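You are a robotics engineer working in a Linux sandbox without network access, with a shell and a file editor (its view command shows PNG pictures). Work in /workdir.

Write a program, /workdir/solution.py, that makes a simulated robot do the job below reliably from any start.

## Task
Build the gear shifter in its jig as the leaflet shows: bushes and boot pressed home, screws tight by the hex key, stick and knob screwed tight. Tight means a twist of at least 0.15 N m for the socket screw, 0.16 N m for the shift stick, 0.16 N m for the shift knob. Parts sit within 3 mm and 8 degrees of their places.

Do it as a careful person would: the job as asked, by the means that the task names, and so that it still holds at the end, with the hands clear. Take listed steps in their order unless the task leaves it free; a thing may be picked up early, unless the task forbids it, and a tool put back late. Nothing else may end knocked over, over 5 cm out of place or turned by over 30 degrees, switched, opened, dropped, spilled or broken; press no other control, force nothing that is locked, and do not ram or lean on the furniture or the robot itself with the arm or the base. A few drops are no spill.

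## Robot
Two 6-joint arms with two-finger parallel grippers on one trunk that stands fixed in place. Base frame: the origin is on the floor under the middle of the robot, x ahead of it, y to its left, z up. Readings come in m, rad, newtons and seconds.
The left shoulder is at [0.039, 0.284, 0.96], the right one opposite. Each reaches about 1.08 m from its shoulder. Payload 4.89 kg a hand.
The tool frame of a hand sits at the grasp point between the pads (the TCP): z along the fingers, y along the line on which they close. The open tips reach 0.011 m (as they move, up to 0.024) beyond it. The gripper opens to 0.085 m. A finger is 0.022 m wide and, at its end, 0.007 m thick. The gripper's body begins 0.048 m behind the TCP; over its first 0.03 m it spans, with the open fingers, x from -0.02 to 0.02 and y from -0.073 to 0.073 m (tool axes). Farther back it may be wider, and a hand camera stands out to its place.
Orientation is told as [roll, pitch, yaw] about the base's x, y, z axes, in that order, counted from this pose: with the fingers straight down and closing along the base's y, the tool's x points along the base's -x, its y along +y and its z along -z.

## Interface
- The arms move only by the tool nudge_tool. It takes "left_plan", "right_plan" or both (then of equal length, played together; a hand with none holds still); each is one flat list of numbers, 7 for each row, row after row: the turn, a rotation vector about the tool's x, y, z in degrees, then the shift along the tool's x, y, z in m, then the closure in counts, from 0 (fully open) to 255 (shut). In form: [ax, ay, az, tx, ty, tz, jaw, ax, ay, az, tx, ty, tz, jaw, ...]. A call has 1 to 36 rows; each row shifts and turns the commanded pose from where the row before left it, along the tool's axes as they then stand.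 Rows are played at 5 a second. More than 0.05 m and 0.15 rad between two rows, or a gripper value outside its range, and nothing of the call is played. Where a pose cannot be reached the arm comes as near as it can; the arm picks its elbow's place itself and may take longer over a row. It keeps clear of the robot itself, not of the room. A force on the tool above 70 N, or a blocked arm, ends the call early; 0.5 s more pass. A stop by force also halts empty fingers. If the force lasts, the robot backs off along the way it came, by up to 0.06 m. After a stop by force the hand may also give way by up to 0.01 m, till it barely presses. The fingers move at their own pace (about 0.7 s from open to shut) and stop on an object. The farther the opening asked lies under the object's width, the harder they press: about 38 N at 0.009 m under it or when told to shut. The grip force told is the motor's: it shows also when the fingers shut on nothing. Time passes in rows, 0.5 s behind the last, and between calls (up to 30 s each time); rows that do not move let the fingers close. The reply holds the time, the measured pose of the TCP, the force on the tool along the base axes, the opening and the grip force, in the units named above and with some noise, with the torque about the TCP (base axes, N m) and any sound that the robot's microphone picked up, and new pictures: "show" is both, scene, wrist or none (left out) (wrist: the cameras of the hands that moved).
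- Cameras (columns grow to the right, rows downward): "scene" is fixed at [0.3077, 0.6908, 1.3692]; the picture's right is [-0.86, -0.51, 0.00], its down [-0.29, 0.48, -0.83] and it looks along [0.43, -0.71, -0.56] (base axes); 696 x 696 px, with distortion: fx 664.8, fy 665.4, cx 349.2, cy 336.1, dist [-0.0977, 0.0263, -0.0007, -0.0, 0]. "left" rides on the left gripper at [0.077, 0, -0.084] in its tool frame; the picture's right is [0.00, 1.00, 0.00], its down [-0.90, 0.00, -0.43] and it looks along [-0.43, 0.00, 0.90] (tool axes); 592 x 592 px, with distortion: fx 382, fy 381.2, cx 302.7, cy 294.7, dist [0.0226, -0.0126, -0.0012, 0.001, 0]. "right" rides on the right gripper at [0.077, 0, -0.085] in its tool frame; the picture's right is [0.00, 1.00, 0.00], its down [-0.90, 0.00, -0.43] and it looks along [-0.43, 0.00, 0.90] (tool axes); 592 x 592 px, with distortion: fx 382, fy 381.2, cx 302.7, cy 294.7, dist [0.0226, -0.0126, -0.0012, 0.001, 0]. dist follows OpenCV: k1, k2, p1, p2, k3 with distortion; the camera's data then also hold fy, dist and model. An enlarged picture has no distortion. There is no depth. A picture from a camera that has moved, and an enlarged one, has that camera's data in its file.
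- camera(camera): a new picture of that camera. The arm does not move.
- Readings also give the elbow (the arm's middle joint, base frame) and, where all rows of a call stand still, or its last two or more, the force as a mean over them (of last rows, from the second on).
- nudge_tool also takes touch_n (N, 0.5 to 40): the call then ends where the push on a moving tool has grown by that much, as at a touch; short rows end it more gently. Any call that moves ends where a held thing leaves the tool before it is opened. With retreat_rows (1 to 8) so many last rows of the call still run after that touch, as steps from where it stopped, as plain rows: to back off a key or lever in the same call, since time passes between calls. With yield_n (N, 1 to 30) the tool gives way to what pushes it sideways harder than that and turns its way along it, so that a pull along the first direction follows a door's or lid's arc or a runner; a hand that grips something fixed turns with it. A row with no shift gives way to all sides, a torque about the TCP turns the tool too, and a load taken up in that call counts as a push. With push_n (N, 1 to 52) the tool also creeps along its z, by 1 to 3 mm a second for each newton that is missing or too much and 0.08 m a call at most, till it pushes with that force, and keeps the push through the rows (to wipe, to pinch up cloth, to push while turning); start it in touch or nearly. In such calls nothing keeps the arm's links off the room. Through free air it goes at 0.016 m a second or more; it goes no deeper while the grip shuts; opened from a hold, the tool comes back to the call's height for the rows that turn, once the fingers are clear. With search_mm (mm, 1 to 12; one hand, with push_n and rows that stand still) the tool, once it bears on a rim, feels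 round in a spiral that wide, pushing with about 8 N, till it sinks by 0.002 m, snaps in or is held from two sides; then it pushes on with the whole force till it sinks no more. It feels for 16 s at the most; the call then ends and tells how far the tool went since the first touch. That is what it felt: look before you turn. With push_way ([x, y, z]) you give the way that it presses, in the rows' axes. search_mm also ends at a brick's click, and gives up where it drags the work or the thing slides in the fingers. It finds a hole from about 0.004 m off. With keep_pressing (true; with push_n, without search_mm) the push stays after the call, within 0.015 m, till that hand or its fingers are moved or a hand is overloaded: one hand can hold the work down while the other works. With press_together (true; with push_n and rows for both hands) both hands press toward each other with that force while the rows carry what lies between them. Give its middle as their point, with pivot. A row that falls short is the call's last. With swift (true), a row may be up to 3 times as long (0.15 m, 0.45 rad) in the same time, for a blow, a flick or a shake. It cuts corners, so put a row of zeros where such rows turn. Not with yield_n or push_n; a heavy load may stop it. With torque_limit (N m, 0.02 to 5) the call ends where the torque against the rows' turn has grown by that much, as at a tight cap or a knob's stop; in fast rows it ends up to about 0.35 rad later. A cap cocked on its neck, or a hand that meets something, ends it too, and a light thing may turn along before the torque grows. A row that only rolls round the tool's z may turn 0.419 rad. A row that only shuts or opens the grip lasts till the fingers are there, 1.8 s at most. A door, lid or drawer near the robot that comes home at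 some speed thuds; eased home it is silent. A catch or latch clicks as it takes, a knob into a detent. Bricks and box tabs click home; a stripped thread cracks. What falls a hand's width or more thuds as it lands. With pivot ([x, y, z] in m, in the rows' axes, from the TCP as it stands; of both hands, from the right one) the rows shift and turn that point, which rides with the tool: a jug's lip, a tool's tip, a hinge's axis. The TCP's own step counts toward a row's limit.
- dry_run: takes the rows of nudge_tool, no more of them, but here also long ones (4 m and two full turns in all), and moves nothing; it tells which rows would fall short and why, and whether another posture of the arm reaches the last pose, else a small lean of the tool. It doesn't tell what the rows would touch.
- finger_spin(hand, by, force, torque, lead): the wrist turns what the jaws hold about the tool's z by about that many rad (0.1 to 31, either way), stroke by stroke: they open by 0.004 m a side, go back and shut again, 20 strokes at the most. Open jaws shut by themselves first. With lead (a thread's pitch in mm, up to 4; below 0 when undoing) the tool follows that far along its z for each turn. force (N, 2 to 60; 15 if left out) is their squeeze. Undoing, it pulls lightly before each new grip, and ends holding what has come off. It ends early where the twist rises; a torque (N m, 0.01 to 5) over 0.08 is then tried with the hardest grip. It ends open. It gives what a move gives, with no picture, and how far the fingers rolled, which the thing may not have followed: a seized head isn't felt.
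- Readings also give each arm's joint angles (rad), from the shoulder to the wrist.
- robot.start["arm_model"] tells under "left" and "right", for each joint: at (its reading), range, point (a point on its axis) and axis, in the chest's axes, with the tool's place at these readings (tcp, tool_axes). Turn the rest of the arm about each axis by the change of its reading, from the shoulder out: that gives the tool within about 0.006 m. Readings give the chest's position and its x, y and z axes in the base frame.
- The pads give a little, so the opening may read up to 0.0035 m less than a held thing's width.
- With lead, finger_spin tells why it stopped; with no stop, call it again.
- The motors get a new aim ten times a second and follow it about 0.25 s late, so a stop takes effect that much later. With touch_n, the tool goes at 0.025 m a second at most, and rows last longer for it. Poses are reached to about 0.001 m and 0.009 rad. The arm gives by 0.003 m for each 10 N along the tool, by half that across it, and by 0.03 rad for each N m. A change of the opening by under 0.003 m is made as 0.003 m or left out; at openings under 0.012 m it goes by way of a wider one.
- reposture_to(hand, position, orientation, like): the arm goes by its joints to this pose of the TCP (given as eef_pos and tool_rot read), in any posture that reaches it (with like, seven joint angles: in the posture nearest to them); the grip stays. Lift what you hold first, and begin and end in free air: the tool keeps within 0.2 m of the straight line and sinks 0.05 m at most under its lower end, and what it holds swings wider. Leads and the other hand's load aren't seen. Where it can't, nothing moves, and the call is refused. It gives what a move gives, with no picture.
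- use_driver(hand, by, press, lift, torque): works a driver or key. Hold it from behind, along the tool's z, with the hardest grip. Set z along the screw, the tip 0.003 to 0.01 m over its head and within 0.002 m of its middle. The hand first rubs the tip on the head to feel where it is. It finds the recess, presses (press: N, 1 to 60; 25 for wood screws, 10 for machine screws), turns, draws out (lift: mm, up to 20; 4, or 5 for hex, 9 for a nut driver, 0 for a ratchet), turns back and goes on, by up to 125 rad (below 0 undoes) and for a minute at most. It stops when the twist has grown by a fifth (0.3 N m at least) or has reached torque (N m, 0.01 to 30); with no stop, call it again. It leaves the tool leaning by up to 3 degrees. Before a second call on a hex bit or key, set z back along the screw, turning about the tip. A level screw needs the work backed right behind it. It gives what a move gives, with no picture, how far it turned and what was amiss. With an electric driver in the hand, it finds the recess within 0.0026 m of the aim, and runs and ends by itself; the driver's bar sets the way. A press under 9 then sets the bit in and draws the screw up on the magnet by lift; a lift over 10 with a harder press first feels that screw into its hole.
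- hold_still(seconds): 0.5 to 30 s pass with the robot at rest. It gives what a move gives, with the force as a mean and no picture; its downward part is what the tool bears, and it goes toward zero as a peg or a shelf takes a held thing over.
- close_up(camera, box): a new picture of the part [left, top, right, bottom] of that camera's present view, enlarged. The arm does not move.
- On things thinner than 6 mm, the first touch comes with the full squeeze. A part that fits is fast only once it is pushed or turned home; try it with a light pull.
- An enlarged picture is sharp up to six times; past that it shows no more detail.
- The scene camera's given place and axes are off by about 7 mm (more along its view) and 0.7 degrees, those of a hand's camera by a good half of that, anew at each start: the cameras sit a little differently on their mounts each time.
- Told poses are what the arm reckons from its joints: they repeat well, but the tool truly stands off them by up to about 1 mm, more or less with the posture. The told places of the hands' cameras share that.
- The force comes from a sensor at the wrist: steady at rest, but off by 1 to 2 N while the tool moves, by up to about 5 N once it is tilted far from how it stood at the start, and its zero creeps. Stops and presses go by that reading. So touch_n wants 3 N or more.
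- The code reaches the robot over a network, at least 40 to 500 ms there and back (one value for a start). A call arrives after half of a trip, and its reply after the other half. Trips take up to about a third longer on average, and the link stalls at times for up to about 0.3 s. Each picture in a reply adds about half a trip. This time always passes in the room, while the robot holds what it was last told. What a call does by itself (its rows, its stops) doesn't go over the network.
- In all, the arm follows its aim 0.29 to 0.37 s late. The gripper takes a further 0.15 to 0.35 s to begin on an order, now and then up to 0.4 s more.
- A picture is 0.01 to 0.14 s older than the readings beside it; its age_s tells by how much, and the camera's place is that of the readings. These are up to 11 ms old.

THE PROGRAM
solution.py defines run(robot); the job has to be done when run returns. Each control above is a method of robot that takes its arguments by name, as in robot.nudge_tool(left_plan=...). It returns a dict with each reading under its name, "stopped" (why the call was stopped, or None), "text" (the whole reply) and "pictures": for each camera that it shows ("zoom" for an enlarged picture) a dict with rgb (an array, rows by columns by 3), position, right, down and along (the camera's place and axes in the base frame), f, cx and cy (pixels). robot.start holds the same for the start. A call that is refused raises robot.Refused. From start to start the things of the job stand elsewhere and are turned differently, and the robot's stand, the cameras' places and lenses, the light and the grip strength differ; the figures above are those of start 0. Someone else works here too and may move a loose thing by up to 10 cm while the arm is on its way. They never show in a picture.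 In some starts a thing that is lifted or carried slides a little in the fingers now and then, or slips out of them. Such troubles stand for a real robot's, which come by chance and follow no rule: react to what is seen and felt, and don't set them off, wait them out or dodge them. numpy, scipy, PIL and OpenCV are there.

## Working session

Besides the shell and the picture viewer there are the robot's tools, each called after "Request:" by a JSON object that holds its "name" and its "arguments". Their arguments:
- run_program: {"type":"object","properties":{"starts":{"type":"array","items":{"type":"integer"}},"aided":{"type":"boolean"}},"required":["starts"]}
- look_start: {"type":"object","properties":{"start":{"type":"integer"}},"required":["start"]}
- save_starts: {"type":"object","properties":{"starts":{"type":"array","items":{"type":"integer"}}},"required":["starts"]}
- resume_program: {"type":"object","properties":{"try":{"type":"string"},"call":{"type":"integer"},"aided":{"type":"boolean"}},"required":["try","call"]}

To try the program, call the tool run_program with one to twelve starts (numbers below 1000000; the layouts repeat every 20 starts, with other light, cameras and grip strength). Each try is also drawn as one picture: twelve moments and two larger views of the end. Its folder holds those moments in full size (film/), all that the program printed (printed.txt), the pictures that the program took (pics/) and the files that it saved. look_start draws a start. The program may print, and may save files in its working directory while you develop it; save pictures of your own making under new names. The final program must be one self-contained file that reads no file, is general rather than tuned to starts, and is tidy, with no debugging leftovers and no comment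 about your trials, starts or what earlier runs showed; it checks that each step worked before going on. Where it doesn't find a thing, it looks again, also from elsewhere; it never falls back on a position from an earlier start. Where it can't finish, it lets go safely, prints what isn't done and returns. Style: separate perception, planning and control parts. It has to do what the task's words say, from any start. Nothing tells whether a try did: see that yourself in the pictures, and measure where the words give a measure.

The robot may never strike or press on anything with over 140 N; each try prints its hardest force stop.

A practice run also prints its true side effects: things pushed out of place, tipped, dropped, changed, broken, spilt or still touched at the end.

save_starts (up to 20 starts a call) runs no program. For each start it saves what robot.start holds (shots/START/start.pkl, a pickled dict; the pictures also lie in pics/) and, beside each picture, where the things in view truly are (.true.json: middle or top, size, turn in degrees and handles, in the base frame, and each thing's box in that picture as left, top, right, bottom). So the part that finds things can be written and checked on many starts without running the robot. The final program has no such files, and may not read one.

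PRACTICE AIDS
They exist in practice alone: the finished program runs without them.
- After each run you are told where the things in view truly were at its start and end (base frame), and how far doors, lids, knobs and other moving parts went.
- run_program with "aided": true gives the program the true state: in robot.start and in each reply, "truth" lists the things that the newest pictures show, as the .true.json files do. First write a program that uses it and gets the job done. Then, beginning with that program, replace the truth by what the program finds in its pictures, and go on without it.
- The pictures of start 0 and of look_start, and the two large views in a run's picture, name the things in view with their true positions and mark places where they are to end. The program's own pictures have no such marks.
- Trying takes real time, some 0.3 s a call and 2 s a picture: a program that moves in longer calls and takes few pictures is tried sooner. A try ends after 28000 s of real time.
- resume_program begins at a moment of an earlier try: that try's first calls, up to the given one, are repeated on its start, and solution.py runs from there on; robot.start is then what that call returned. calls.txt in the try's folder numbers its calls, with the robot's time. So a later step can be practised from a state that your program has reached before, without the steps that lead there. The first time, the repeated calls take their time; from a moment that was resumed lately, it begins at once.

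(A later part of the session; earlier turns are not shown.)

```bash
cd /workdir && sed -n 331,561p src/30_perception.py
```

```text
        thing.pose, slack = shifted(rest, middle - apply(rest, thing.shape.middle)), LOOSE_SLACK
        fit_fallen(focused, thing, 15 * MM)
        if tilt_of(thing.pose) < 10 * DEG and abs(thing.pose[2, 3] - BENCH_HEIGHT) < 3 * MM:
            thing.pose, slack = upright((*thing.middle[:2], BENCH_HEIGHT), yaw_of(thing.pose)), RESTING_SLACK
        refine(views, thing, slack, others, spreads=np.geomspace(max(1.2 * MM / views[0].pixel_size(middle), 1.5), 1.5, 4))
        if thing.kind == "lever":
            fit_tang(views, thing, others)
        support = refine(views, thing, (0.3,) * 6, others, spreads=(1.5, 1))
        fits.append((support * np.mean([paint_share(view, thing) for view in views]) * (not overlaps(thing, known)), thing.pose))
    sureness, thing.pose = max(fits, key=lambda fit: fit[0])
    return sureness


def calibrated(views, jig, others):
    """The correction of a camera's pose under which all its views of the jig agree. Leaves the jig there."""
    level = upright((*jig.pose[:2, 3], BENCH_HEIGHT + JIG_HEIGHT), yaw_of(jig.pose))
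    seen = []
    for view in views:
        jig.pose = level
        home_in(view, jig, 20 * MM, 4 * DEG, others)
        support = refine([view], jig, (5, 5, 5, 1, 1, 1), others, spreads=(10, 6, 4, 2.5, 1.5, 1))
        if support > 0.3:
            seen.append((view, inverse(view.camera) @ jig.pose))
    if len(seen) < 3:
        raise Trouble("the jig can't be made out")
    marks = box_corners((-40, 40), (-30, 30), (-20, 0)) * MM

    def poses(x):
        return make_pose(x[:3] * MM, turn(x[3:6] * DEG)), level @ make_pose(x[6:9] * MM, turn(x[9:] * DEG))

    def misses(x):
        correction, pose = poses(x)
        gaps = [apply(view.told @ correction @ local, marks) - apply(pose, marks) for view, local in seen]
        return np.append(np.ravel(gaps) / (0.5 * MM), x / (3, 3, 5, 0.6, 0.6, 0.6, 50, 50, 0.8, 0.1, 0.1, 10))

    correction, jig.pose = poses(least_squares(misses, np.zeros(12), loss="soft_l1").x)
    return correction


def fit_in_hand(view, thing, tool, others):
    """Finds how a thing sits in the fingers, where it may have slid or swung. Returns the share of its edges found."""
    expected, axes = thing.pose, tool[:3, :3]
    slack, spreads = (0.4, 0.25, 0.4, 0.5, 1.0, 0.5), (3, 2, 1.5, 1)
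    support = refine([view], thing, slack, others, axes, spreads)
    if support < 0.65:
        as_gripped = thing.pose
        step = 1.5 * MM / max(np.linalg.norm(apply(expected, thing.shape.corners) - tool[:3, 3], axis=1).max(), 0.03)
        poses = [shifted(turned_about(expected, tool[:3, 3], axes[:, 1] * swing), -slide * UP)
                 for swing in np.arange(-6, 7) * step for slide in np.arange(0, 12, 1.5) * MM]
        search(view, thing, poses, 0.8 * MM, others, 0.3 * MM, level=False)
        moved = refine([view], thing, slack, others, axes, spreads)
        if moved > support + 0.08:
            return moved
        thing.pose = as_gripped
    return support


def fit_key_tip(view, key, others):
    """Finds where the tip of the held key is; it swings about its handle. Returns the share of its edges found.

    The camera can't tell a swing from a slide along the shaft, so the latter has to be felt.
    """
    expected, handle = key.pose, KEY_HANDLE_HEIGHT * UP
    for widest in (1.5, 8):
        swings = np.arange(-widest, widest + 0.1, 0.25) * DEG
        poses = [turned_about(expected, apply(expected, handle), expected[:3, 1] * swing) for swing in swings]
        search(view, key, poses, 0.8 * MM, others, level=False)
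        support = refine([view], key, (0.1, 0.2, 0.03, 0.3, widest, 0.5), others, expected[:3, :3], (6, 4, 2.5, 1.5, 1),
                         expected, handle)
        if support > 0.6:
            break
    return support


def fit_tang(views, lever, others):
    """Turns the lever about its own axis until its tang agrees with the views."""
    tang = Thing("tang", lever.pose)

    def score(pose):
        lever.pose = tang.pose = pose
        return sum(match_outline(view, tang, 0.5 * MM, [lever, *others])[0] for view in views)

    lever.pose = max([lever.pose @ upright((0, 0, 0), angle) for angle in np.arange(0, 180, 4) * DEG], key=score)
    refine(views, lever, (0.3, 0.3, 0.3, 0.5, 0.5, 3), others, lever.pose[:3, :3], (2, 1.5, 1))


def fit_height(view, thing, seat, highest, others):
    """How far above its seat the view shows a thing, and how well it matches there."""
    heights, scores = np.arange(0, highest, 1 * MM), []
    for height in heights:
        thing.pose = shifted(seat, height * UP)
        scores.append(match_outline(view, thing, 0.8 * MM, others)[0] + 0.06 * (height == 0))
    thing.pose = seat
    return heights[np.argmax(scores)], max(scores)


def overlaps(thing, others):
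    """Whether a thing would fill room that another one takes."""
    middles = apply(thing.pose, [solid.middle for solid in thing.shape.solids])
    return any(other.shape.holds(apply(inverse(other.pose), middles), -1 * MM) for other in others)


def new_thing(kind, pose):
    return stocked_holder(pose) if kind == "holder" else Thing(kind, pose)


def unexplained(view, known):
    """A mask of the pixels of the work area that show none of the known things."""
    covered = np.zeros(view.rgb.shape[:2], np.uint8)
    for thing in known:
        view.cover(thing.pose, thing.shape.solids, covered)
    return view.on_bench & (widened(covered, 5) == 0)


def foreign(view, known, paint):
    """A mask of the pixels of the work area in which no known thing accounts for this paint."""
    free = unexplained(view, [thing for thing in known if thing.shape.paint == paint or thing.kind == "leaflet"])
    if paint == "metal":
        points, tangents = visible_edges(view, known)
        steps = np.diff(points, axis=0)
        joined = (np.linalg.norm(steps, axis=1) < 15 * MM) & (np.abs((unit(steps) * tangents[1:]).sum(1)) > 0.9)
        lines = np.stack([view.project(points[:-1] - steps / 2), view.project(points[1:] + steps / 2)], 1)[joined]
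        free &= cv2.polylines(np.zeros(free.shape, np.uint8), lines.round().astype(np.int32), False, 1, 7) == 0
    return free


def seeds(view, shape, free):
    """Free pixels where the shape's paint gathers in a blob of about its size, with their strengths."""
    signal = view.painted(shape.paint) * free
    if shape.paint == "metal":
        signal *= np.abs(view.edge_field(1))
    width = np.sort(np.ptp(shape.corners, axis=0))[1:].prod() ** 0.5 / view.pixel_size(view.on_plane(view.centre, BENCH_HEIGHT))
    shrink = max(1, int(width / 12))
    sigma = max(width / shrink / 3, 3)
    signal = cv2.resize(signal, None, fx=1 / shrink, fy=1 / shrink, interpolation=cv2.INTER_AREA)
    signal = cv2.GaussianBlur(signal, (0, 0), sigma, borderType=cv2.BORDER_CONSTANT)
    uu, uv, vv = (cv2.Sobel(signal, -1, *order) / 4 for order in ((2, 0), (1, 1), (0, 2)))
    bulge = sigma ** 2 * (-(uu + vv) / 2 - np.hypot((uu - vv) / 2, uv))
    rows, columns = np.nonzero((bulge > 0.01) & (bulge == widened(bulge, int(2 * sigma))))
    return [(bulge[v, u], (np.array([u, v]) + 0.5) * shrink) for v, u in zip(rows, columns)]


def paint_share(view, thing, free=True):
    """Whether the free pixels that a thing covers have its paint, from 0 to 1."""
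    shown = (view.cover(thing.pose, thing.shape.solids) > 0) & free
    return min(1.0, view.painted(thing.shape.paint)[shown].mean() / 0.3) if shown.any() else 0.0


def likeness(views, masks, thing, known):
    """How well the views that have a thing in a free place agree with it, in outline and in paint."""
    scores, weights = [0.0], [0.25]
    for view, free in zip(views, masks):
        covered = view.cover(thing.pose, thing.shape.solids) > 0
        if (covered & free).any() and view.shows(view.project(thing.middle), 10):
            scores.append(paint_share(view, thing, free) * match_outline(view, thing, 12 * MM, known)[0])
            weights.append(free[covered].mean() ** 2)
    return np.average(scores, weights=weights)


def detect(views, kind, known, fallen=False):
    """The likeliest places of a thing of this kind, as (score, thing).

    It stands upright on the bench; or, if fallen, it rests in any way and on anything.
    """
    shape, found, tried = SHAPES[kind], [], np.zeros((0, 3))
    size = np.ptp(shape.corners, axis=0).max()
    masks = [foreign(view, known, shape.paint) if fallen else unexplained(view, known) for view in views]
    ground = Relief(known if fallen else [], (0.85, 0), 0.6, 2.5 * MM)
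    focused = [view.focused(shape.paint, free) for view, free in zip(views, masks)] if fallen else views
    spots = [(strength, focus, pixel) for view, focus, free in zip(views, focused, masks)
             for strength, pixel in seeds(view, shape, free)]
    for _, view, pixel in sorted(spots, key=lambda spot: -spot[0]):
        place = ground.met_by(view, pixel, 10 * MM)
        if np.count_nonzero(np.linalg.norm(tried - place, axis=1) < 0.4 * size + 10 * MM) > 1:
            continue
        tried = np.vstack([tried, place])
        for rest in shape.rests if fallen else shape.rests[:1]:
            middle = apply(rest, shape.middle)
            thing = new_thing(kind, shifted(rest, ground.met_by(view, pixel, middle[2]) - middle))
            lying = 20 * DEG < tilt_of(rest) < 160 * DEG
            home_in(view, thing, 0.4 * size + 8 * MM, np.pi if lying else shape.period / 2, () if fallen else known)
            if fallen:
                beside = [other for other in focused if other.shows(other.project(thing.middle), 10)]
                fit_fallen(beside or [view], thing, 12 * MM, coarse=True)
            if not overlaps(thing, known):
                found.append((likeness(views, masks, thing, known), thing))
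        if len(tried) >= 10 or any(score > 0.62 for score, _ in found):
            break
    return sorted(found, key=lambda find: -find[0])


def detect_near_edge(views):
    """The x at which the bench's grey begins."""
    bounds = np.arange(WORK_AREA[0][0], 0.7, 4 * MM)
    greys = [view.on_bench & (np.abs(view.hues) < (0.12, 0.15, 0.45)).all(2) for view in views]
    grey, seen = (sum(np.histogram(view.spots[mask, 0], bounds)[0] for view, mask in zip(views, masks))
                  for masks in (greys, [view.on_bench for view in views]))
    return bounds[(grey > 0.5 * seen + 20).argmax()]


def detect_leaflet(views):
    """The leaflet, from the near border of the largest stretch of white paper; None if there is none."""
    borders = []
    for view in views:
        paper = ((view.hues[..., 2] > 0.14) & (np.abs(view.hues[..., :2]) < 0.2).all(2) & view.on_bench).astype(np.uint8)
        paper = cv2.morphologyEx(paper, cv2.MORPH_CLOSE, np.ones((5, 5), np.uint8))
        sharp, on_bench = np.abs(view.edge_field(2)) > 0.4, view.on_bench
        for contour in cv2.findContours(paper, cv2.RETR_EXTERNAL, cv2.CHAIN_APPROX_NONE)[0]:
            pixels = contour[:, 0]
            spots = view.on_plane(pixels, BENCH_HEIGHT)
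            if cv2.contourArea(contour) > 2500 and spots[:, 0].max() > WORK_AREA[1][0] - 0.02:
                nearer = view.project(spots - (8 * MM, 0, 0)).round().astype(int).clip(0, view.size - 1)
                faces_us = on_bench[nearer[:, 1], nearer[:, 0]] & (paper[nearer[:, 1], nearer[:, 0]] == 0)
                halves = np.minimum(pixels // 2, view.size // 2 - 1)
                borders.append(spots[faces_us & sharp[halves[:, 1], halves[:, 0]]])
    if not borders:
        return None
    spots, best = np.vstack(borders), (0, None, None)
    for yaw in np.arange(-40, 40, 0.5) * DEG:
        local = apply(inverse(upright((0, 0, 0), yaw)), spots)
        counts, bounds = np.histogram(local[:, 0], np.arange(0.3, 1.4, 4 * MM))
        counts = np.convolve(counts, (1, 1, 1), "same")
        if counts.max() > best[0]:
            best = counts.max(), yaw, local[np.abs(local[:, 0] - bounds[counts.argmax()] - 2 * MM) < 7 * MM]
    if best[0] < 100:
        return None
    _, yaw, foot = best
    middle = np.median(foot[:, 0]), np.percentile(foot[:, 1], (0.5, 99.5)).mean(), BENCH_HEIGHT
    return Thing("leaflet", upright(apply(upright((0, 0, 0), yaw), middle), yaw))
```

```bash
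cd /workdir && cat src/40_planning.py
```

```text
# ======================================================================================
# Planning
# ======================================================================================

SHOULDERS = {"left": np.array([0.06, 0.42, 0.96]), "right": np.array([0.06, -0.42, 0.96])}
LONGEST_STRETCH = 0.803
WRIST_TURN_LIMIT = 2.92
WRIST_RADIUS = 0.065
MARGINS = np.array([1.0, 2.5, 4.5, 7.0, 10.0]) * MM
TIGHTNESS_COSTS = np.array([np.inf, 4.0, 1.6, 0.6, 0.2, 0.0])
LOOK_RISE = 60 * MM
RELAY_RISE = 15 * MM
KEY_HOVER = 19 * MM
KEY_STROKES = (180, 120, 60)
KEY_SKEWS = (0, -12, 12, -23, 23)
HAND_STROKES = (180, 150, 120, 90, 60)
TOP_HEAVY = ("pin", "screw", "lever", "key")


class Posture(NamedTuple):
    """How an arm stands for tool poses."""
    stretch: np.ndarray      # from the shoulder to the forearm's end
    wrist_turn: np.ndarray   # the last joint's angle
    heading: np.ndarray      # the direction of the arm, seen from above
    wrist: np.ndarray        # points on the axis of the joint at the forearm's end


def posture(side, poses):
    along = poses[..., :3, 2]
    wrist = poses[..., :3, 3] - 0.242 * along - SHOULDERS[side]
    swing = np.arcsin(np.minimum(0.134 / np.hypot(wrist[..., 0], wrist[..., 1]), 1))
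    heading = np.arctan2(wrist[..., 1], wrist[..., 0]) + (swing if side == "left" else -swing)
    across = np.stack([-np.sin(heading), np.cos(heading), 0 * heading], -1)
    outward = unit(np.cross(along, across))
    span = wrist - 0.1 * outward
    sideways = (span * across).sum(-1, keepdims=True) * across
    joint = np.stack([SHOULDERS[side] + span - share * sideways for share in (-0.2, 0.2, 0.6, 1.1)], -2)
    wrist_turn = np.arctan2((outward * poses[..., :3, 1]).sum(-1), -(outward * poses[..., :3, 0]).sum(-1))
    return Posture(np.linalg.norm(span - sideways, axis=-1), wrist_turn, heading, joint)


def posture_cost(side, poses, rise=0.0):
    """How awkward tool poses are, also when raised by so much; infinite where the arm can't take them."""
    raised = poses.copy()
    raised[..., 2, 3] += rise
    stretch, wrist_turn, _, _ = posture(side, poses)
    stretch = np.maximum(stretch, posture(side, raised).stretch)
    lean = np.arccos(np.clip(-poses[..., 2, 2], -1, 1))
    cost = (np.maximum(stretch - 0.76, 0) / 0.04) ** 2 + 0.12 * wrist_turn ** 2 + (lean / (35 * DEG)) ** 2
    possible = (stretch < LONGEST_STRETCH) & (np.abs(wrist_turn) < WRIST_TURN_LIMIT) & (lean < 68 * DEG)
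    return np.where(possible, cost, np.inf)


class Relief:
    """The heights of the things on the bench round a place, as a grid."""

    def __init__(self, things, centre, half=0.3, cell=1.25 * MM):
        self.things = things
        self.corner, self.cell = np.asarray(centre)[:2] - half, cell
        self.heights = np.full((int(2 * half / cell),) * 2, BENCH_HEIGHT, np.float32)
        self.grown = {}
        for thing in things:
            for solid in thing.shape.solids:
                self.add(thing.pose, solid)

    def add(self, pose, solid):
        cells = (apply(pose, solid.corners)[:, :2] - self.corner) / self.cell
        low = np.clip(np.floor(cells.min(0)), 0, len(self.heights)).astype(int)
        high = np.clip(np.ceil(cells.max(0)) + 1, 0, len(self.heights)).astype(int)
        x, y = np.meshgrid(*(self.corner[i] + self.cell * np.arange(low[i], high[i]) for i in (0, 1)), indexing="ij")
        top, bottom = np.full(x.shape, np.inf), np.full(x.shape, -np.inf)
        for plane in solid.planes @ inverse(pose) if x.size else ():
            level = -(plane[0] * x + plane[1] * y + plane[3]) / (plane[2] if abs(plane[2]) > 1e-6 else 1e-6)
            if plane[2] > -1e-6:
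                top = np.minimum(top, level)
            else:
                bottom = np.maximum(bottom, level)
        window = self.heights[low[0]:high[0], low[1]:high[1]]
        window[:] = np.maximum(window, np.where(top >= bottom, top, 0))

    def gaps(self, points, margin):
        """How far points are above whatever lies within the margin of them."""
        if margin not in self.grown:
            self.grown[margin] = widened(self.heights, max(1, round(margin / self.cell)))
        cells = np.clip(((points[..., :2] - self.corner) / self.cell + 0.5).astype(int), 0, len(self.heights) - 1)
        return points[..., 2] - self.grown[margin][cells[..., 0], cells[..., 1]]

    def met_by(self, view, pixel, height):
        """Where the ray through a pixel first comes down to this height over the relief."""
        points = np.array([view.on_plane(pixel, BENCH_HEIGHT + height + z) for z in np.arange(0.1, -MM, -2 * MM)])
        return points[(self.gaps(points, self.cell) < height + 1.5 * MM).argmax()]

    def whole(self):
        """A coarse relief of the whole bench."""
        return Relief(self.things, (0.8, 0), 0.75, 8 * MM)

    def clears(self, poses, skin, margin):
        """For each of these poses, whether the skin's points keep the margin."""
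        return (self.gaps(skin @ poses[:, :3, :3].transpose(0, 2, 1) + poses[:, None, :3, 3], margin) > margin).all(1)

    def clears_wrist(self, side, poses):
        return (self.whole.gaps(posture(side, poses).wrist, 0.8 * WRIST_RADIUS) > WRIST_RADIUS).all(1)

    def tightness(self, side, poses, skin):
        """A cost for how little room the hand has in each of these poses; infinite where it would touch."""
        points = skin @ poses[:, :3, :3].transpose(0, 2, 1) + poses[:, None, :3, 3]
        near_tips, kept = skin[:, 2] > -20 * MM, np.zeros(len(poses), int)
        for level, margin in enumerate(MARGINS):
            free = kept == level
            kept[free] += (self.gaps(points[free], margin) > np.where(near_tips, 0.6 * MM, margin)).all(1)
        return np.where(self.clears_wrist(side, poses), TIGHTNESS_COSTS[kept], np.inf)

    def costs(self, side, poses, skin, rise=0.0):
        """How awkward and how tight tool poses are."""
        costs = posture_cost(side, poses, rise)
        possible = np.isfinite(costs)
        costs[possible] += self.tightness(side, poses[possible], skin)
        return costs


class Grip(NamedTuple):
    """Where a thing is held, in mm along its axis."""
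    width: float
    band: tuple          # the stretch of its side that the pads may hold
    lowest: tuple        # choices for how far down the fingertips come, the best first
    round: bool = True   # else the fingers have to close along the thing's y axis
    give: float = 4.5    # how far under the width the opening may read

    def skin(self, gap):
        """The room that the gripper needs from open to shut."""
        shut = gripper_skin(round(self.width) - 2)
        return np.vstack([gripper_skin(min(round(self.width + 2 * gap), 85)), shut[shut[:, 2] > 0]])


KEY_GRIP = Grip(18, (125, 139), (116,), False)
GRIPS = {
    "pin": [Grip(8, (2, 44), (31.5, 27, 20, 8, -6))], "bush": [Grip(26, (11, 20), (12.5, 9))],
    "cup": [Grip(36, (0, 15), (6.2,))], "lever": [Grip(14, (44, 88), (58, 70, 46))],
    "cap": [Grip(36, (0, 14), (2, 4.5, 7))], "ring": [Grip(34, (0, 5.5), (-2, 1))],
    "collar": [Grip(56, (0, 30), (12, 17, 22), False)],
    "plate": [Grip(56, (0, 7.5), (1.2,), False), Grip(30, (8, 13), (8.8,))],
    "screw": [Grip(13, (45, 52.5), (42, 44.5)), Grip(7.8, (2, 44), (16, 6, -4))],
    "boot": [Grip(42, (0, 9), (1.5,), give=10.7)],
    "stick": [Grip(18, (29, 72), (40, 52))], "knob": [Grip(48, (16, 28), (8,))],
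    "key": [KEY_GRIP, Grip(6.3, (40, 115), (55, 70))],
}


@functools.lru_cache(maxsize=None)
def grasps(shape, grip, any_way=False):
    """Ways to hold a thing across its y axis, as (cost, the tool's pose in the thing's axes)."""
    found, tip = [], fingertip(grip.width * MM) / MM
    palm = grip.skin(2)[grip.skin(2)[:, 2] < (tip - 42) * MM]
    pad = np.array([(x, 0, tip - back) for x in np.arange(-11, 11.5) for back in np.arange(38)])
    for pitch in np.arange(-132, 133, 6) if any_way else np.arange(-60, 61, 6):
        axes = tool_pose((0, 0, 0), (0, pitch * DEG, 0))[:3, :3]
        spots = pad @ axes.T
        for rank, lowest in enumerate(grip.lowest):
            z = lowest - spots[:, 2].min()
            held = spots[(spots[:, 2] + z > grip.band[0]) & (spots[:, 2] + z < grip.band[1])]
            if len(held) < 15:
                continue
            tipward = np.sign(axes[0, 2])
            offsets = {held[:, 0].mean()}
            if any_way and abs(pitch) > 20:
                offsets |= {tipward * ((spots[:, 0] * tipward).max() - beyond) for beyond in (3, 5.5, 9)}
            for x in offsets:
                touching = np.count_nonzero(np.abs(held[:, 0] - x) < 3) / 6
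                grasp = make_pose(np.array([-x, 0, z]) * MM, axes)
                if touching > 2 and not shape.holds(apply(grasp, palm), 2 * MM):
                    found.append((0.25 * rank + 4 / touching, grasp))
    return found


def likenesses(grip, pose):
    """The poses in which a thing offers this grip as it does in this pose, turned about its own axis."""
    angles = np.arange(0, 2 * np.pi, 10 * DEG) + np.arctan2(pose[2, 1], pose[2, 0]) * (tilt_of(pose) > 10 * DEG)
    return np.array([pose @ upright((0, 0, 0), angle) for angle in (angles if grip.round else (0, np.pi))])


class Transfer(NamedTuple):
    """A way to move a thing: the hand, the grip, the tool's pose at the pick, and the fingers' gap in mm."""
    cost: float
    side: str
    grip: Grip
    pick: np.ndarray
    gap: float


def lift_for(thing):
    """How far a thing has to rise straight up to come free."""
    return 20 * MM if thing.carrier is None else 36 * MM


def plan_transfer(thing, goals, rise, others, sides=tuple(SHOULDERS)):
    """The best way to bring a thing to one of the goal poses in one grasp, or None.

    rise is how far above the goal it has to come in.
    """
    at_start, at_goal, best = Relief(others, thing.middle), Relief(others, goals[0][:3, 3]), None
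    for (rank, grip), side, gap in itertools.product(enumerate(GRIPS[thing.kind]), sides, (6, 3.5)):
        starts, skin = likenesses(grip, thing.pose), grip.skin(gap)
        keyed = grip.round and thing.shape.period and len(goals) < len(starts)
        for cost, grasp in grasps(thing.shape, grip, tilt_of(thing.pose) > 25 * DEG):
            cost += 2 * rank + 0.8 * (gap < 6)
            picks = starts @ grasp
            places = goals[None] @ (inverse(thing.pose) @ picks)[:, None] if keyed else (goals @ grasp)[None]
            pick_costs = posture_cost(side, picks, lift_for(thing)) + np.where(np.abs(picks[:, 2, 1]) < 0.25, 0, np.inf)
            place_costs = posture_cost(side, places, rise)
            if cost + (pick_costs + place_costs.min(1)).min() >= (best.cost if best else np.inf):
                continue
            for costs, poses, relief in ((pick_costs, picks, at_start), (place_costs, places, at_goal)):
                possible = np.isfinite(costs)
                costs[possible] += relief.tightness(side, poses[possible], skin)
            totals = cost + pick_costs + place_costs.min(1)
            if totals.min() < (best.cost if best else np.inf):
                best = Transfer(totals.min(), side, grip, picks[totals.argmin()], gap)
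    return best


def turned_goals(goal, step):
    """The goal turned about its own axis, in steps of this angle."""
    return np.array([goal @ upright((0, 0, 0), angle) for angle in np.arange(0, 2 * np.pi - DEG, step)])


def free_spots(others):
    """The roomiest place on the bench before each arm."""
    relief = Relief(others, (0.8, 0), 0.6, 5 * MM)
    room = cv2.distanceTransform((relief.heights <= BENCH_HEIGHT + MM).astype(np.uint8), cv2.DIST_L2, 3) * relief.cell
    x, y = (relief.corner[:, None, None] + relief.cell * np.indices(room.shape))
    worth = np.minimum(room, 0.12) - 0.15 * np.hypot(x - 0.76, np.abs(y) - 0.25) - ((x < 0.72) | (np.abs(y) > 0.46))
    cells = [np.where(y * side > 0, worth, -np.inf).argmax() for side in (-1, 1)]
    return [np.array([x.flat[cell], y.flat[cell], BENCH_HEIGHT]) for cell in cells]


def bench_poses(thing, spot, lying):
    """Poses in which a thing can be set down at a spot: upright, or lying with its top towards the robot."""
    if not lying:
        return turned_goals(upright(spot), 10 * DEG)
    rolls = turned_goals(thing.shape.rests[1], np.pi if thing.kind == "key" else 15 * DEG)
    return np.vstack([upright(spot, yaw * DEG) @ rolls for yaw in (-120, -90, -60)])


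def plan_relay(thing, others):
    """Poses on a free spot in which a thing can be set down, to be taken from there in a better way; or None."""
    fallen, can_lie = tilt_of(thing.pose) > 25 * DEG, min(thing.shape.tilts, default=180) < 180
    for lying in (False, True):
        if (fallen and can_lie) if lying else not (fallen and thing.kind in TOP_HEAVY):
            choices = [bench_poses(thing, spot, lying) for spot in free_spots(others)]
            plans = [(plan_transfer(thing, goals, RELAY_RISE, others), goals) for goals in choices]
            if any(plan for plan, _ in plans):
                return min(plans, key=lambda entry: entry[0].cost if entry[0] else np.inf)[1]
    return None


def plan_set_down(side, thing, hold, grip, others):
    """The poses on a free spot that suit a held thing best."""
    def cost(goals):
        return Relief(others, goals[0][:3, 3]).costs(side, goals @ inverse(hold), grip.skin(3.5), RELAY_RISE).min()

    ways = (False, True) if min(thing.shape.tilts, default=180) < 180 else (False,)
    return min((bench_poses(thing, spot, lying) for lying in ways for spot in free_spots(others)), key=cost)


def between(side, start, end, shares):
    """Poses on the way between two, turned so that the last joint stays within its range."""
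    angles = []
    for pose in (start, end):
        roll, pitch, yaw = tool_angles(pose)
        _, wrist_turn, heading, _ = posture(side, pose)
        guess = heading - wrist_turn
        angles.append(np.array([roll, pitch, guess + wrap(yaw - guess)]))
    return [tool_pose(start[:3, 3] + share * (end[:3, 3] - start[:3, 3]), angles[0] + share * (angles[1] - angles[0]))
            for share in shares]


def leg(side, start, end, step, turn_step):
    """The rows' poses for a move that starts and ends gently."""
    half = between(side, start, end, (0.5,))[0]
    angle = sum(np.linalg.norm(turn_vector(pose[:3, :3].T @ half[:3, :3])) for pose in (start, end))
    count = max(np.linalg.norm(end[:3, 3] - start[:3, 3]) / step, angle / turn_step)
    if count < 0.02:
        return []
    paces = np.ones(int(np.ceil(count)) + 1)
    paces[[0, -1]] = 0.5
    return between(side, start, end, np.cumsum(paces) / paces.sum())


def within_reach(side, pose):
    """The pose, drawn in towards the shoulder as far as the arm needs it."""
    for _ in range(4):
        stretch, _, heading, _ = posture(side, pose)
        excess = max(stretch - LONGEST_STRETCH - 4 * MM, 0)
        pose = shifted(pose, -excess * np.array([np.cos(heading), np.sin(heading), 0]))
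    return pose


def plan_route(side, start, end, skin, others, step=0.04):
    """Poses that lead straight up, across above everything, and straight down to the end."""
    relief = Relief(others, (0.8, 0), 0.75, 4 * MM)
    for margin in (16 * MM, 8 * MM, 4 * MM):
        for extra in np.arange(0, 0.3, 0.015):
            height = max(start[2, 3], end[2, 3]) + extra
            up, over = (shifted(pose, (height - pose[2, 3]) * UP) for pose in (start, end))
            legs = (start, up), (up, over), (over, end)
            probes = np.array([within_reach(side, pose) for ends in legs for pose in leg(side, *ends, 0.012, 0.06)] + [end])
            astray = probes[[min(np.abs(pose - shifted(base, (pose[2, 3] - base[2, 3]) * UP))[:3].max()
                                 for base in (start, end)) > 1.5 * MM for pose in probes]]
            if relief.clears(astray, skin, margin).all() and relief.clears_wrist(side, astray).all():
                return [within_reach(side, pose) for ends in legs for pose in leg(side, *ends, step, 0.13)]
    raise Trouble("there is no free way for the arm")


def sidestep(pose, skin, others):
    """The nearest pose at this height from which the way straight up is free."""
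    poses = np.array([pose] + [shifted(pose, way) for radius in (4, 8, 12, 16, 20) for way in ring_points(radius * MM, 0, 16)])
    relief = Relief(others, pose[:3, 3])
    for margin in (4 * MM, 2.5 * MM, 1 * MM):
        free = relief.clears(poses, skin, margin)
        if free.any():
            return poses[free.argmax()]
    return pose


def viewpoints(side, point, distance, others, count, slant=0.0):
    """Tool poses, as unlike each other as may be, from which the hand's camera sees a point.

    slant is the least angle between the line of sight and the vertical.
    """
    sight = np.array([-np.sin(16 * DEG), 0, np.cos(16 * DEG)])
    heading = posture(side, tool_pose(point, (0, 0, 0))).heading
    poses = np.array([tool_pose((0, 0, 0), (0, pitch * DEG, heading + yaw * DEG))
                      for pitch in range(-36, 37, 12) for yaw in range(-150, 151, 25)])
    poses[:, :3, 3] = point - poses[:, :3, :3] @ (CAMERA_MOUNT[:3, 3] + distance * sight)
    relief, costs = Relief(others, point, 0.5, 4 * MM), posture_cost(side, poses)
    free = relief.clears(poses, gripper_skin(85), 16 * MM) & relief.clears_wrist(side, poses)
    free &= np.isfinite(costs) & (-poses[:, 2, :3] @ sight <= np.cos(slant))
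    for thing in others:
        if not thing.shape.holds(apply(inverse(thing.pose), [point]), 1 * MM):
            costs += 20 * screened((poses @ CAMERA_MOUNT)[:, :3, 3], point, thing.pose, thing.shape.solids, 0)
    poses, costs = poses[free], costs[free]
    chosen = [costs.argmin()] if len(poses) else []
    while 0 < len(chosen) < min(count, len(poses)):
        sights = poses[:, :3, :3] @ CAMERA_MOUNT[:3, 2]
        unlike = np.min([np.linalg.norm(sights - sights[i], axis=1)
                         + 0.3 * np.linalg.norm(poses[:, :3, 1] - poses[i, :3, 1], axis=1) for i in chosen], axis=0)
        chosen.append((unlike - 0.05 * costs).argmax())
    return sorted(poses[chosen], key=lambda pose: posture(side, pose).wrist_turn)


class Stroke(NamedTuple):
    """A clockwise turn about a vertical axis: the tool's pose at its start, and its angle."""
    cost: float
    start: np.ndarray
    angle: float


def plan_stroke(side, tool, point, skin, relief, angles):
    """The best stroke for a tool that stands to the vertical through the point as it does in this pose.

    Far from the shoulder the tool has to lean, and only part of the full circle is within reach.
    """
    poses = np.array([turned_about(tool, point, -UP * angle) for angle in np.arange(0, 360, 10) * DEG])
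    costs, best = relief.costs(side, poses, skin, KEY_HOVER), Stroke(np.inf, tool, 0.0)
    for angle in angles:
        worst = np.max([np.roll(costs, -i) for i in range(angle // 10 + 1)], axis=0) + 400 / angle
        if worst.min() < best.cost:
            best = Stroke(worst.min(), poses[worst.argmin()], angle * DEG)
    return best


def key_turns(pose, half_turn_cost=0.0):
    """The poses into which the key may be turned in its hole, and their costs."""
    angles, costs = zip(*((skew + 180 * half, abs(skew) / 8 + half * half_turn_cost) for half in (0, 1) for skew in KEY_SKEWS))
    return np.array([pose @ upright((0, 0, 0), angle * DEG) for angle in angles]), np.array(costs)


def plan_key_grasp(key, screws, others, sides=tuple(SHOULDERS)):
    """The way to hold the key that suits the holder and all the screws best, or None.

    The camera has to be on the side from which it sees the key's tip past the handle. The fingers
    may come askew, as they turn the key in its hole when they shut.
    """
    best, grip = None, KEY_GRIP
    at_key, at_screws = Relief(others, key.middle), Relief(others, screws[0].middle)
    heads, (starts, skews) = [screw.top for screw in screws], key_turns(key.pose)
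    for side, (cost, grasp) in itertools.product(sides, grasps(key.shape, grip)):
        costs = at_key.costs(side, starts @ grasp, grip.skin(12), lift_for(key)) + skews
        if grasp[2, 0] < -np.sin(10 * DEG) and np.isfinite(costs.min()):
            strokes = [plan_stroke(side, upright(head) @ grasp, head, grip.skin(0), at_screws, KEY_STROKES) for head in heads]
            cost += costs.min() + np.mean([stroke.cost for stroke in strokes])
            if cost < (best.cost if best else np.inf):
                best = Transfer(cost, side, grip, starts[costs.argmin()] @ grasp, 12)
    return best


def plan_twirl(thing, grip, others, sides=tuple(SHOULDERS)):
    """The hand and the stroke for screwing on a thing that stands on its thread, or None."""
    relief = Relief(others, thing.middle)
    plans = [(plan_stroke(side, thing.pose @ grasp, thing.middle, grip.skin(5), relief, HAND_STROKES), cost, side)
             for side in sides for cost, grasp in grasps(thing.shape, grip) if grasp[2, 0] < 0.01]
    stroke, _, side = min(plans, key=lambda plan: plan[0].cost + plan[1])
    return (side, stroke) if np.isfinite(stroke.cost) else None


def room_to_turn(side, tool, point, skin, others, widest=90 * DEG):
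    """How far a tool can go on clockwise about the vertical through a point."""
    angles = np.arange(0, widest + DEG, 10 * DEG)
    costs = Relief(others, point).costs(side, np.array([turned_about(tool, point, -UP * a) for a in angles[1:]]), skin)
    return angles[np.isinf(np.append(costs, np.inf)).argmax()]


def plan_press(side, point, opening, others):
    """The best tool pose that has the lowest edges of the fingertips on a point, or None."""
    poses = np.array([tool_pose((0, 0, 0), (0, pitch * DEG, yaw * DEG))
                      for pitch in range(-42, 43, 6) for yaw in range(0, 360, 15)])
    edges = np.outer(np.sign(-poses[:, 2, 0].round(6)), (PAD_HALF_WIDTH, 0, 0)) + fingertip(opening) * UP
    poses[:, :3, 3] = point - np.einsum("nij,nj->ni", poses[:, :3, :3], edges)
    costs = Relief(others, point).costs(side, poses, gripper_skin(round(opening / MM)), 30 * MM)
    return poses[costs.argmin()] if np.isfinite(costs.min()) else None


def centred(grip, hold):
    """A thing's pose in the tool frame once the pads have drawn it to their middle and squared it."""
    axis = unit(hold[:3, 2] * (1, 0, 1))
    side = unit(np.cross(axis, hold[:3, 0])) if grip.round else np.array([0, np.sign(hold[1, 1]), 0])
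    middle = np.mean(grip.band) * MM * UP
    axes = np.column_stack([np.cross(side, axis), side, axis])
    return make_pose(apply(hold, middle) * (1, 0, 1) - axes @ middle, axes)
```

```bash
cd /workdir && cat src/50_control.py; cat dev.py
```

```text
# ======================================================================================
# Control
# ======================================================================================

JAW_OPENINGS = np.array([0, 8.3, 18.4, 35.2, 52.5, 68.5, 85.1]) * MM
JAW_COUNTS = (255, 230, 200, 150, 100, 50, 0)
SQUEEZE = 12 * MM
GIVE_PER_NEWTON = 0.4 * MM
GIVE_PER_TORQUE = 0.03
TURN_STEP = 7.5 * DEG
STRAIN_STEP = 4 * DEG
PARKING = {"left": (0.42, 0.46, 1.08), "right": (0.42, -0.46, 1.08)}


class Lost(Trouble):
    """A thing is not where it was thought to be."""

    def __init__(self, thing, how):
        super().__init__(f"the {thing.kind} {how}")
        self.thing = thing


def capped(vector, length):
    return vector * min(1.0, length / max(np.linalg.norm(vector), 1e-12))


def arc(pose, point, angle):
    """The rows' poses for a clockwise turn about the vertical through a point."""
    count = int(np.ceil(abs(angle) / TURN_STEP - 1e-6))
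    return [turned_about(pose, point, -UP * part) for part in np.linspace(0, angle, count + 1)[1:]]


class Arm:
    """One arm with its gripper and camera. Poses are in the frame in which its camera's place is told."""

    def __init__(self, robot, side, bench):
        self.robot, self.side, self.bench, self.partner = robot, side, bench, None
        self.shift, self.twist, self.optics = np.zeros(3), np.eye(3), Optics()
        self.lead = np.eye(4)    # from the measured pose to the commanded one
        self.tare = 0.0          # the upward force that is read in free air
        self.snaps = 0           # how many snaps were heard while it worked
        self.asked, self.load, self.grip, self.hold = FULL_OPENING, None, None, None
        self.note(robot.start)
        self.lens = {key: robot.start["pictures"][side][key] for key in ("f", "cx", "cy")}
        self.picture_size = len(robot.start["pictures"][side]["rgb"])
        self.view_of(robot.start["pictures"][side])

    # ---- What it knows

    def note(self, reply):
        self.told = tool_pose(reply[self.side + "_eef_pos"], reply[self.side + "_tool_rot"])
        self.force = np.array(reply[self.side + "_contact_force"], float)
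        self.torque = np.array(reply[self.side + "_wrist_torque"], float)
        self.opening, self.stopped = float(reply[self.side + "_opening"]), reply.get("stopped")
        self.snaps += "heard: snap" in (reply.get("text") or "")
        self.carry_load()

    def note_lead(self, aim, pushed):
        """Rows count from the commanded pose, off which friction and loads keep the tool."""
        if pushed:
            aim = shifted(aim, (self.pose[2, 3] - aim[2, 3] - GIVE_PER_NEWTON * (self.force[2] - self.tare)) * UP)
        lead = np.eye(4) if self.stopped else inverse(self.pose) @ aim
        farthest = 0.7 * MM + GIVE_PER_NEWTON * max(np.linalg.norm(self.force) - 1.5, 0)
        widest = 0.006 + GIVE_PER_TORQUE * np.linalg.norm(self.torque)
        self.lead = make_pose(capped(0.8 * lead[:3, 3], farthest), turn(capped(0.8 * turn_vector(lead[:3, :3]), widest)))

    def carry_load(self):
        if self.load is not None:
            self.load.pose = self.pose @ self.hold

    def check_load(self):
        if self.load is not None and self.opening < (self.grip.width - self.grip.give) * MM:
            thing, self.load = self.load, None
            raise Lost(thing, "slipped out of the fingers")

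    @property
    def pose(self):
        return make_pose(self.told[:3, 3] + self.shift, self.twist @ self.told[:3, :3])

    @property
    def aim(self):
        return self.pose @ self.lead

    def holding(self, pose):
        """The tool's pose that has the held thing at this pose."""
        return pose @ inverse(self.hold)

    def skin(self):
        """Points all over the hand and what it holds."""
        skin = gripper_skin(round(max(self.opening, self.asked) / MM))
        return skin if self.load is None else np.vstack([skin, apply(self.hold, self.load.shape.corners)])

    def twist_about(self, point):
        """The torque with which the hand turns something clockwise about the vertical through a point."""
        return (self.torque + np.cross(self.pose[:3, 3] - point, self.force))[2]

    # ---- Its camera

    def view_of(self, picture):
        view = View(picture, self.optics, self.opening)
        self.shift, self.twist = view.tool[:3, 3] - self.told[:3, 3], view.tool[:3, :3] @ self.told[:3, :3].T
        self.carry_load()
        return view

    def look(self):
        return self.view_of(self.robot.camera(camera=self.side)["pictures"][self.side])

    def close_up(self, points):
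        """An enlarged picture that takes in these points."""
        local = apply(inverse(self.pose @ CAMERA_MOUNT @ self.optics.correction), points)
        pixels = self.lens["f"] * local[:, :2] / np.maximum(local[:, 2:], 0.01) + (self.lens["cx"], self.lens["cy"])
        low, high = (np.clip(bound, 0, self.picture_size) for bound in (pixels.min(0), pixels.max(0)))
        size = int(np.clip((high - low).max(), 100, self.picture_size))
        left, top = np.clip((low + high - size) / 2, 0, self.picture_size - size).astype(int).tolist()
        reply = self.robot.close_up(camera=self.side, box=[left, top, left + size, top + size])
        return self.view_of(reply["pictures"]["zoom"])

    # ---- Its moves

    def send(self, rows, **options):
        jaw = round(np.interp(self.asked, JAW_OPENINGS, JAW_COUNTS))
        plan = [float(number) for row in rows for number in (*row, jaw)]
        try:
            self.note(self.robot.nudge_tool(**{self.side + "_plan": plan}, **options))
        except self.robot.Refused as refusal:
            raise Trouble(f"a move of the {self.side} arm was refused: {refusal}") from refusal

    def play(self, poses, rest=0, **options):
        """Moves through the poses, then stands for so many rows. Tells whether nothing stopped it."""
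        rows, aim = [], self.aim
        for pose in poses:
            step, aim = inverse(aim) @ pose, pose
            rows.append([*(turn_vector(step[:3, :3]) / DEG), *step[:3, 3]])
        rows += [np.zeros(6)] * max(rest, not rows)
        if "push_n" in options:
            options.update(push_n=float(np.clip(options["push_n"] + self.tare, 1, 52)), push_way=(-self.pose[2, :3]).tolist())
        for first in range(0, len(rows), 36):
            self.send(rows[first:first + 36], **options)
            if self.stopped:
                break
        self.note_lead(aim, "push_n" in options)
        self.check_load()
        return not self.stopped

    def slide(self, pose, step=0.01, **options):
        """Goes straight to a pose."""
        return self.play(leg(self.side, self.pose, pose, step, 0.1), **options)

    def rise(self, height, step=8 * MM):
        self.persevere(lambda goal: self.slide(goal, step), shifted(self.pose, height * UP))

    def feel_to(self, pose, step=3 * MM, force=8):
        """Goes gently towards a pose. Tells whether it touched something on the way."""
        return not self.slide(pose, step, touch_n=force)

    def push(self, force, rows=8):
        self.play([], rest=rows, push_n=force)

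    def steer(self, point):
        """Brings the foot of the held thing right over a point; friction in the joints leaves it beside it."""
        for _ in range(3):
            miss = (point - self.load.pose[:3, 3]) * (1, 1, 0)
            if np.linalg.norm(miss) < 0.5 * MM:
                break
            self.play([shifted(self.aim, 0.8 * miss)], rest=1)

    def swing(self, point, angle, **options):
        """Turns clockwise about the vertical through a point. Tells whether nothing stopped it."""
        return self.play(arc(self.pose, point, angle), **options)

    def strain(self, point, room, torque):
        """Turns on in small steps until the twist has reached this torque, by room at most. Returns the twist."""
        twists, best = [0.0], 0.0
        while best < torque and len(twists) * STRAIN_STEP <= room:
            self.play(arc(self.aim, point, STRAIN_STEP), rest=3)
            twists.append(self.twist_about(point))
            best = max(best, np.mean(twists[-2:]))
        self.swing(point, -1.5 * DEG, rest=1)
        return best

    def persevere(self, move, goal):
        """Does a free move. It stops where something that lay between the fingers leaves them; then it goes on."""
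        for _ in range(3):
            if move(goal):
                return
            if "left the tool" not in self.stopped:
                break
            self.play([], rest=3)
        raise Trouble(f"the {self.side} arm was stopped on its way")

    def go_over(self, pose, rest=0):
        def move(goal):
            step = 0.04 if self.load is None else 0.03
            return self.play(plan_route(self.side, self.pose, goal, self.skin(), self.bench.obstacles(self.load), step), rest)

        self.persevere(move, pose)
        if rest >= 2:
            self.tare = self.force[2]

    def travel(self, pose, rest=2):
        """Goes to a pose over the things on the bench, with the other arm out of the way."""
        self.partner.park()
        self.go_over(pose, rest)

    @property
    def parked(self):
        return np.linalg.norm(self.pose[:3, 3] - PARKING[self.side]) < 0.02

    def park(self):
        if not self.parked:
            self.go_over(tool_pose(PARKING[self.side], (0, 0, 0)))

    # ---- Its fingers

    def move_jaws(self, opening):
        self.asked = float(np.clip(opening, 0, FULL_OPENING))
        self.play([], rest=2)

    def pinch(self, grip):
        """Shuts the fingers. Tells whether they met something of the grip's width."""
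        self.move_jaws(grip.width * MM - SQUEEZE)
        return -grip.give < self.opening / MM - grip.width < 2

    def seize(self, thing, grip):
        """Takes hold of a thing. Tells whether the fingers met it as they should."""
        if not self.pinch(grip):
            return False
        self.load, self.grip, self.hold = thing, grip, centred(grip, inverse(self.pose) @ thing.pose)
        self.carry_load()
        return True

    def release(self, gap=4 * MM):
        self.load = None
        self.move_jaws(self.opening + 2 * gap)


"""dev harness: logs calls and fits"""
import resource, sys, time, pickle, os, traceback
import numpy as np, cv2
from PIL import Image
import core as C
from dv import draw, fmt
np.set_printoptions(precision=2,suppress=True,linewidth=200)
class Rec:
    def __init__(s,robot,n0=0): s.r=robot; s.start=robot.start; s.Refused=robot.Refused; s.n=n0; s.t=0; s.truth=None; s.last=None
    def __getattr__(s,name):
        def f(**kw):
            r=getattr(s.r,name)(**kw); s.n+=1; s.last=r
            s.t=r.get('time_s',s.t)
            if r.get('truth'): s.truth=r['truth']
            side='left' if ('left_plan' in kw or kw.get('hand')=='left') else 'right'
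            if name in('camera','close_up'): print('  #%d %s %s'%(s.n,name,kw.get('camera')))
            else:
                plan=kw.get(side+'_plan'); o={k:v for k,v in kw.items() if not k.endswith('_plan')}
                d=''
                if plan is not None:
                    p=np.reshape(plan,(-1,7)); d='%dr j%d'%(len(p),p[-1,6])
                txt=r.get('text','')
                extra=' | '.join(l for l in txt.split('\n') if not any(l.startswith(k) for k in('left_','right_','time_s','chest','left joints','right joints')) and l.strip())
                print('  #%d t%.1f %s %s %s -> %s %s F%s T%s o%.1f g%.0f %s'%(s.n,s.t,side[0].upper(),d or name,o or '',(np.array(r[side+'_eef_pos'])*1000).round(1),np.degrees(r[side+'_tool_rot']).round(1),np.round(r[side+'_contact_force'],1),np.round(r[side+'_wrist_torque'],2),r[side+'_opening']*1000,r[side+'_grip_force'],extra[:400]))
            return r
        return f
REC=[None]
def start(robot,overlays=True,n0=0):
    sys.stdout=open('log.txt','w',buffering=1)
    r=Rec(robot,n0); REC[0]=r
    orig=C.refine
    def refine(views,thing,*a,**k):
        before=thing.pose
        s=orig(views,thing,*a,**k)
        print('    fit %s %.2f %s moved %s'%(thing.kind,s,fmt(thing.pose),((C.apply(thing.pose,thing.shape.middle)-C.apply(before,thing.shape.middle))*1000).round(2)))
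        if overlays:
            os.makedirs('ov',exist_ok=True)
            others=k.get('others',a[1] if len(a)>1 else ())
            v=views[-1]
            if not hasattr(v,'img'): v.img=v.rgb.copy(); v.n=r.n; v.k=len(os.listdir('ov'))
            draw(v,[thing],others,img=v.img,col=(255,0,255) if thing.kind=='jig' else (0,255,0))
            Image.fromarray(v.img).save('ov/%04d_%03d.jpg'%(v.n,v.k),quality=92)
        return s
    C.refine=refine
    for name in ('plan_transfer','plan_key_grasp'):
        def wrapped(thing,*a,_f=getattr(C,name),**k):
            p=_f(thing,*a,**k)
            print('    plan',thing.kind,p and '%s %.1f w%.0f gap%.1f %s'%(p.side,p.cost,p.grip.width,p.gap,np.degrees(C.tool_angles(p.pick)).round()))
            return p
        setattr(C,name,wrapped)
    def spy(owner,name,tell):
        f=getattr(owner,name)
        def g(*a,**k):
            out=f(*a,**k); print('  >',name,tell(out,*a,**k)); return out
        setattr(owner,name,g)
    spy(C,'fit_height',lambda o,v,t,*a:'%s %.1f score %.2f'%(t.kind,o[0]*1000,o[1]))
    spy(C,'fit_resting',lambda o,v,t,*a:'%s %.2f mid %s tilt %.0f'%(t.kind,o,(t.middle*1000).round(1),C.tilt_of(t.pose)/C.DEG))
    spy(C,'detect',lambda o,v,k,kn,fallen=False:'%s %s %s'%(k,fallen,['%.2f %s %.0f'%(s,(t.middle*1000).round(),C.tilt_of(t.pose)/C.DEG) for s,t in o[:4]]))
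    spy(C.Builder,'set_key',lambda o,s,arm,t,y:'depth %.1f lean %.1f'%(o*1000,np.degrees(C.tool_angles(arm.pose)[1])))
    spy(C.Builder,'lower',lambda o,s,arm,g:'%s %.1f'%(arm.load.kind,o*1000))
    spy(C.Builder,'work_in',lambda o,s,arm,g:'%s %.1f'%(arm.load.kind,o*1000))
    spy(C.Builder,'press',lambda o,s,t,f:'%s %.1f snaps %d'%(t.kind,o*1000,s.snaps()))
    spy(C.Thread,'run_down',lambda o,s,t,seat,a:'%s turned %.0f left %.1f'%(t.kind,a/C.DEG,o*1000))
    spy(C.Arm,'strain',lambda o,*a:'%.2f'%o)
    persist=C.Builder.persist
    def logged(job,task):
        def once():
            try: return task()
            except C.Trouble:
                print(''.join(traceback.format_exc().splitlines(True)[-7:])); raise
        persist(job,once)
        save(job,'s%02d'%(21-len(job.undone)),what=job.undone[0])
    C.Builder.persist=logged
    return r
def save(job,name,**extra):
    robot=job.arms['left'].robot
    for a in job.arms.values(): a.robot=None
    pickle.dump((job,robot.n,extra),open(name+'.pkl','wb'))
    for a in job.arms.values(): a.robot=robot
    print('== saved',name,extra,'at call',robot.n,'t %.0f cpu %.0f rss %d clock %s'%(robot.t,time.process_time(),resource.getrusage(0).ru_maxrss//1024,time.strftime('%H:%M')))
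def load(path,robot):
    job,n,extra=pickle.load(open(path,'rb'))
    robot.n=n
    for a in job.arms.values():
        a.__dict__.setdefault('tare',0.0); a.__dict__.setdefault('snaps',0)
        if not hasattr(a,'optics'): a.optics=C.Optics(); a.optics.correction=a.correction
        a.robot=robot; a.note(robot.start)
        if a.grip: a.grip=C.Grip(*a.grip)
    for t in job.bench.obstacles(): t.shape=C.SHAPES[t.kind]
    job.__dict__.setdefault('tight',[]); job.__dict__.setdefault('undone',['x']); job.bench.__dict__.setdefault('missing',[]); job.eyes.__dict__.setdefault('overviews',1)
    return job
```

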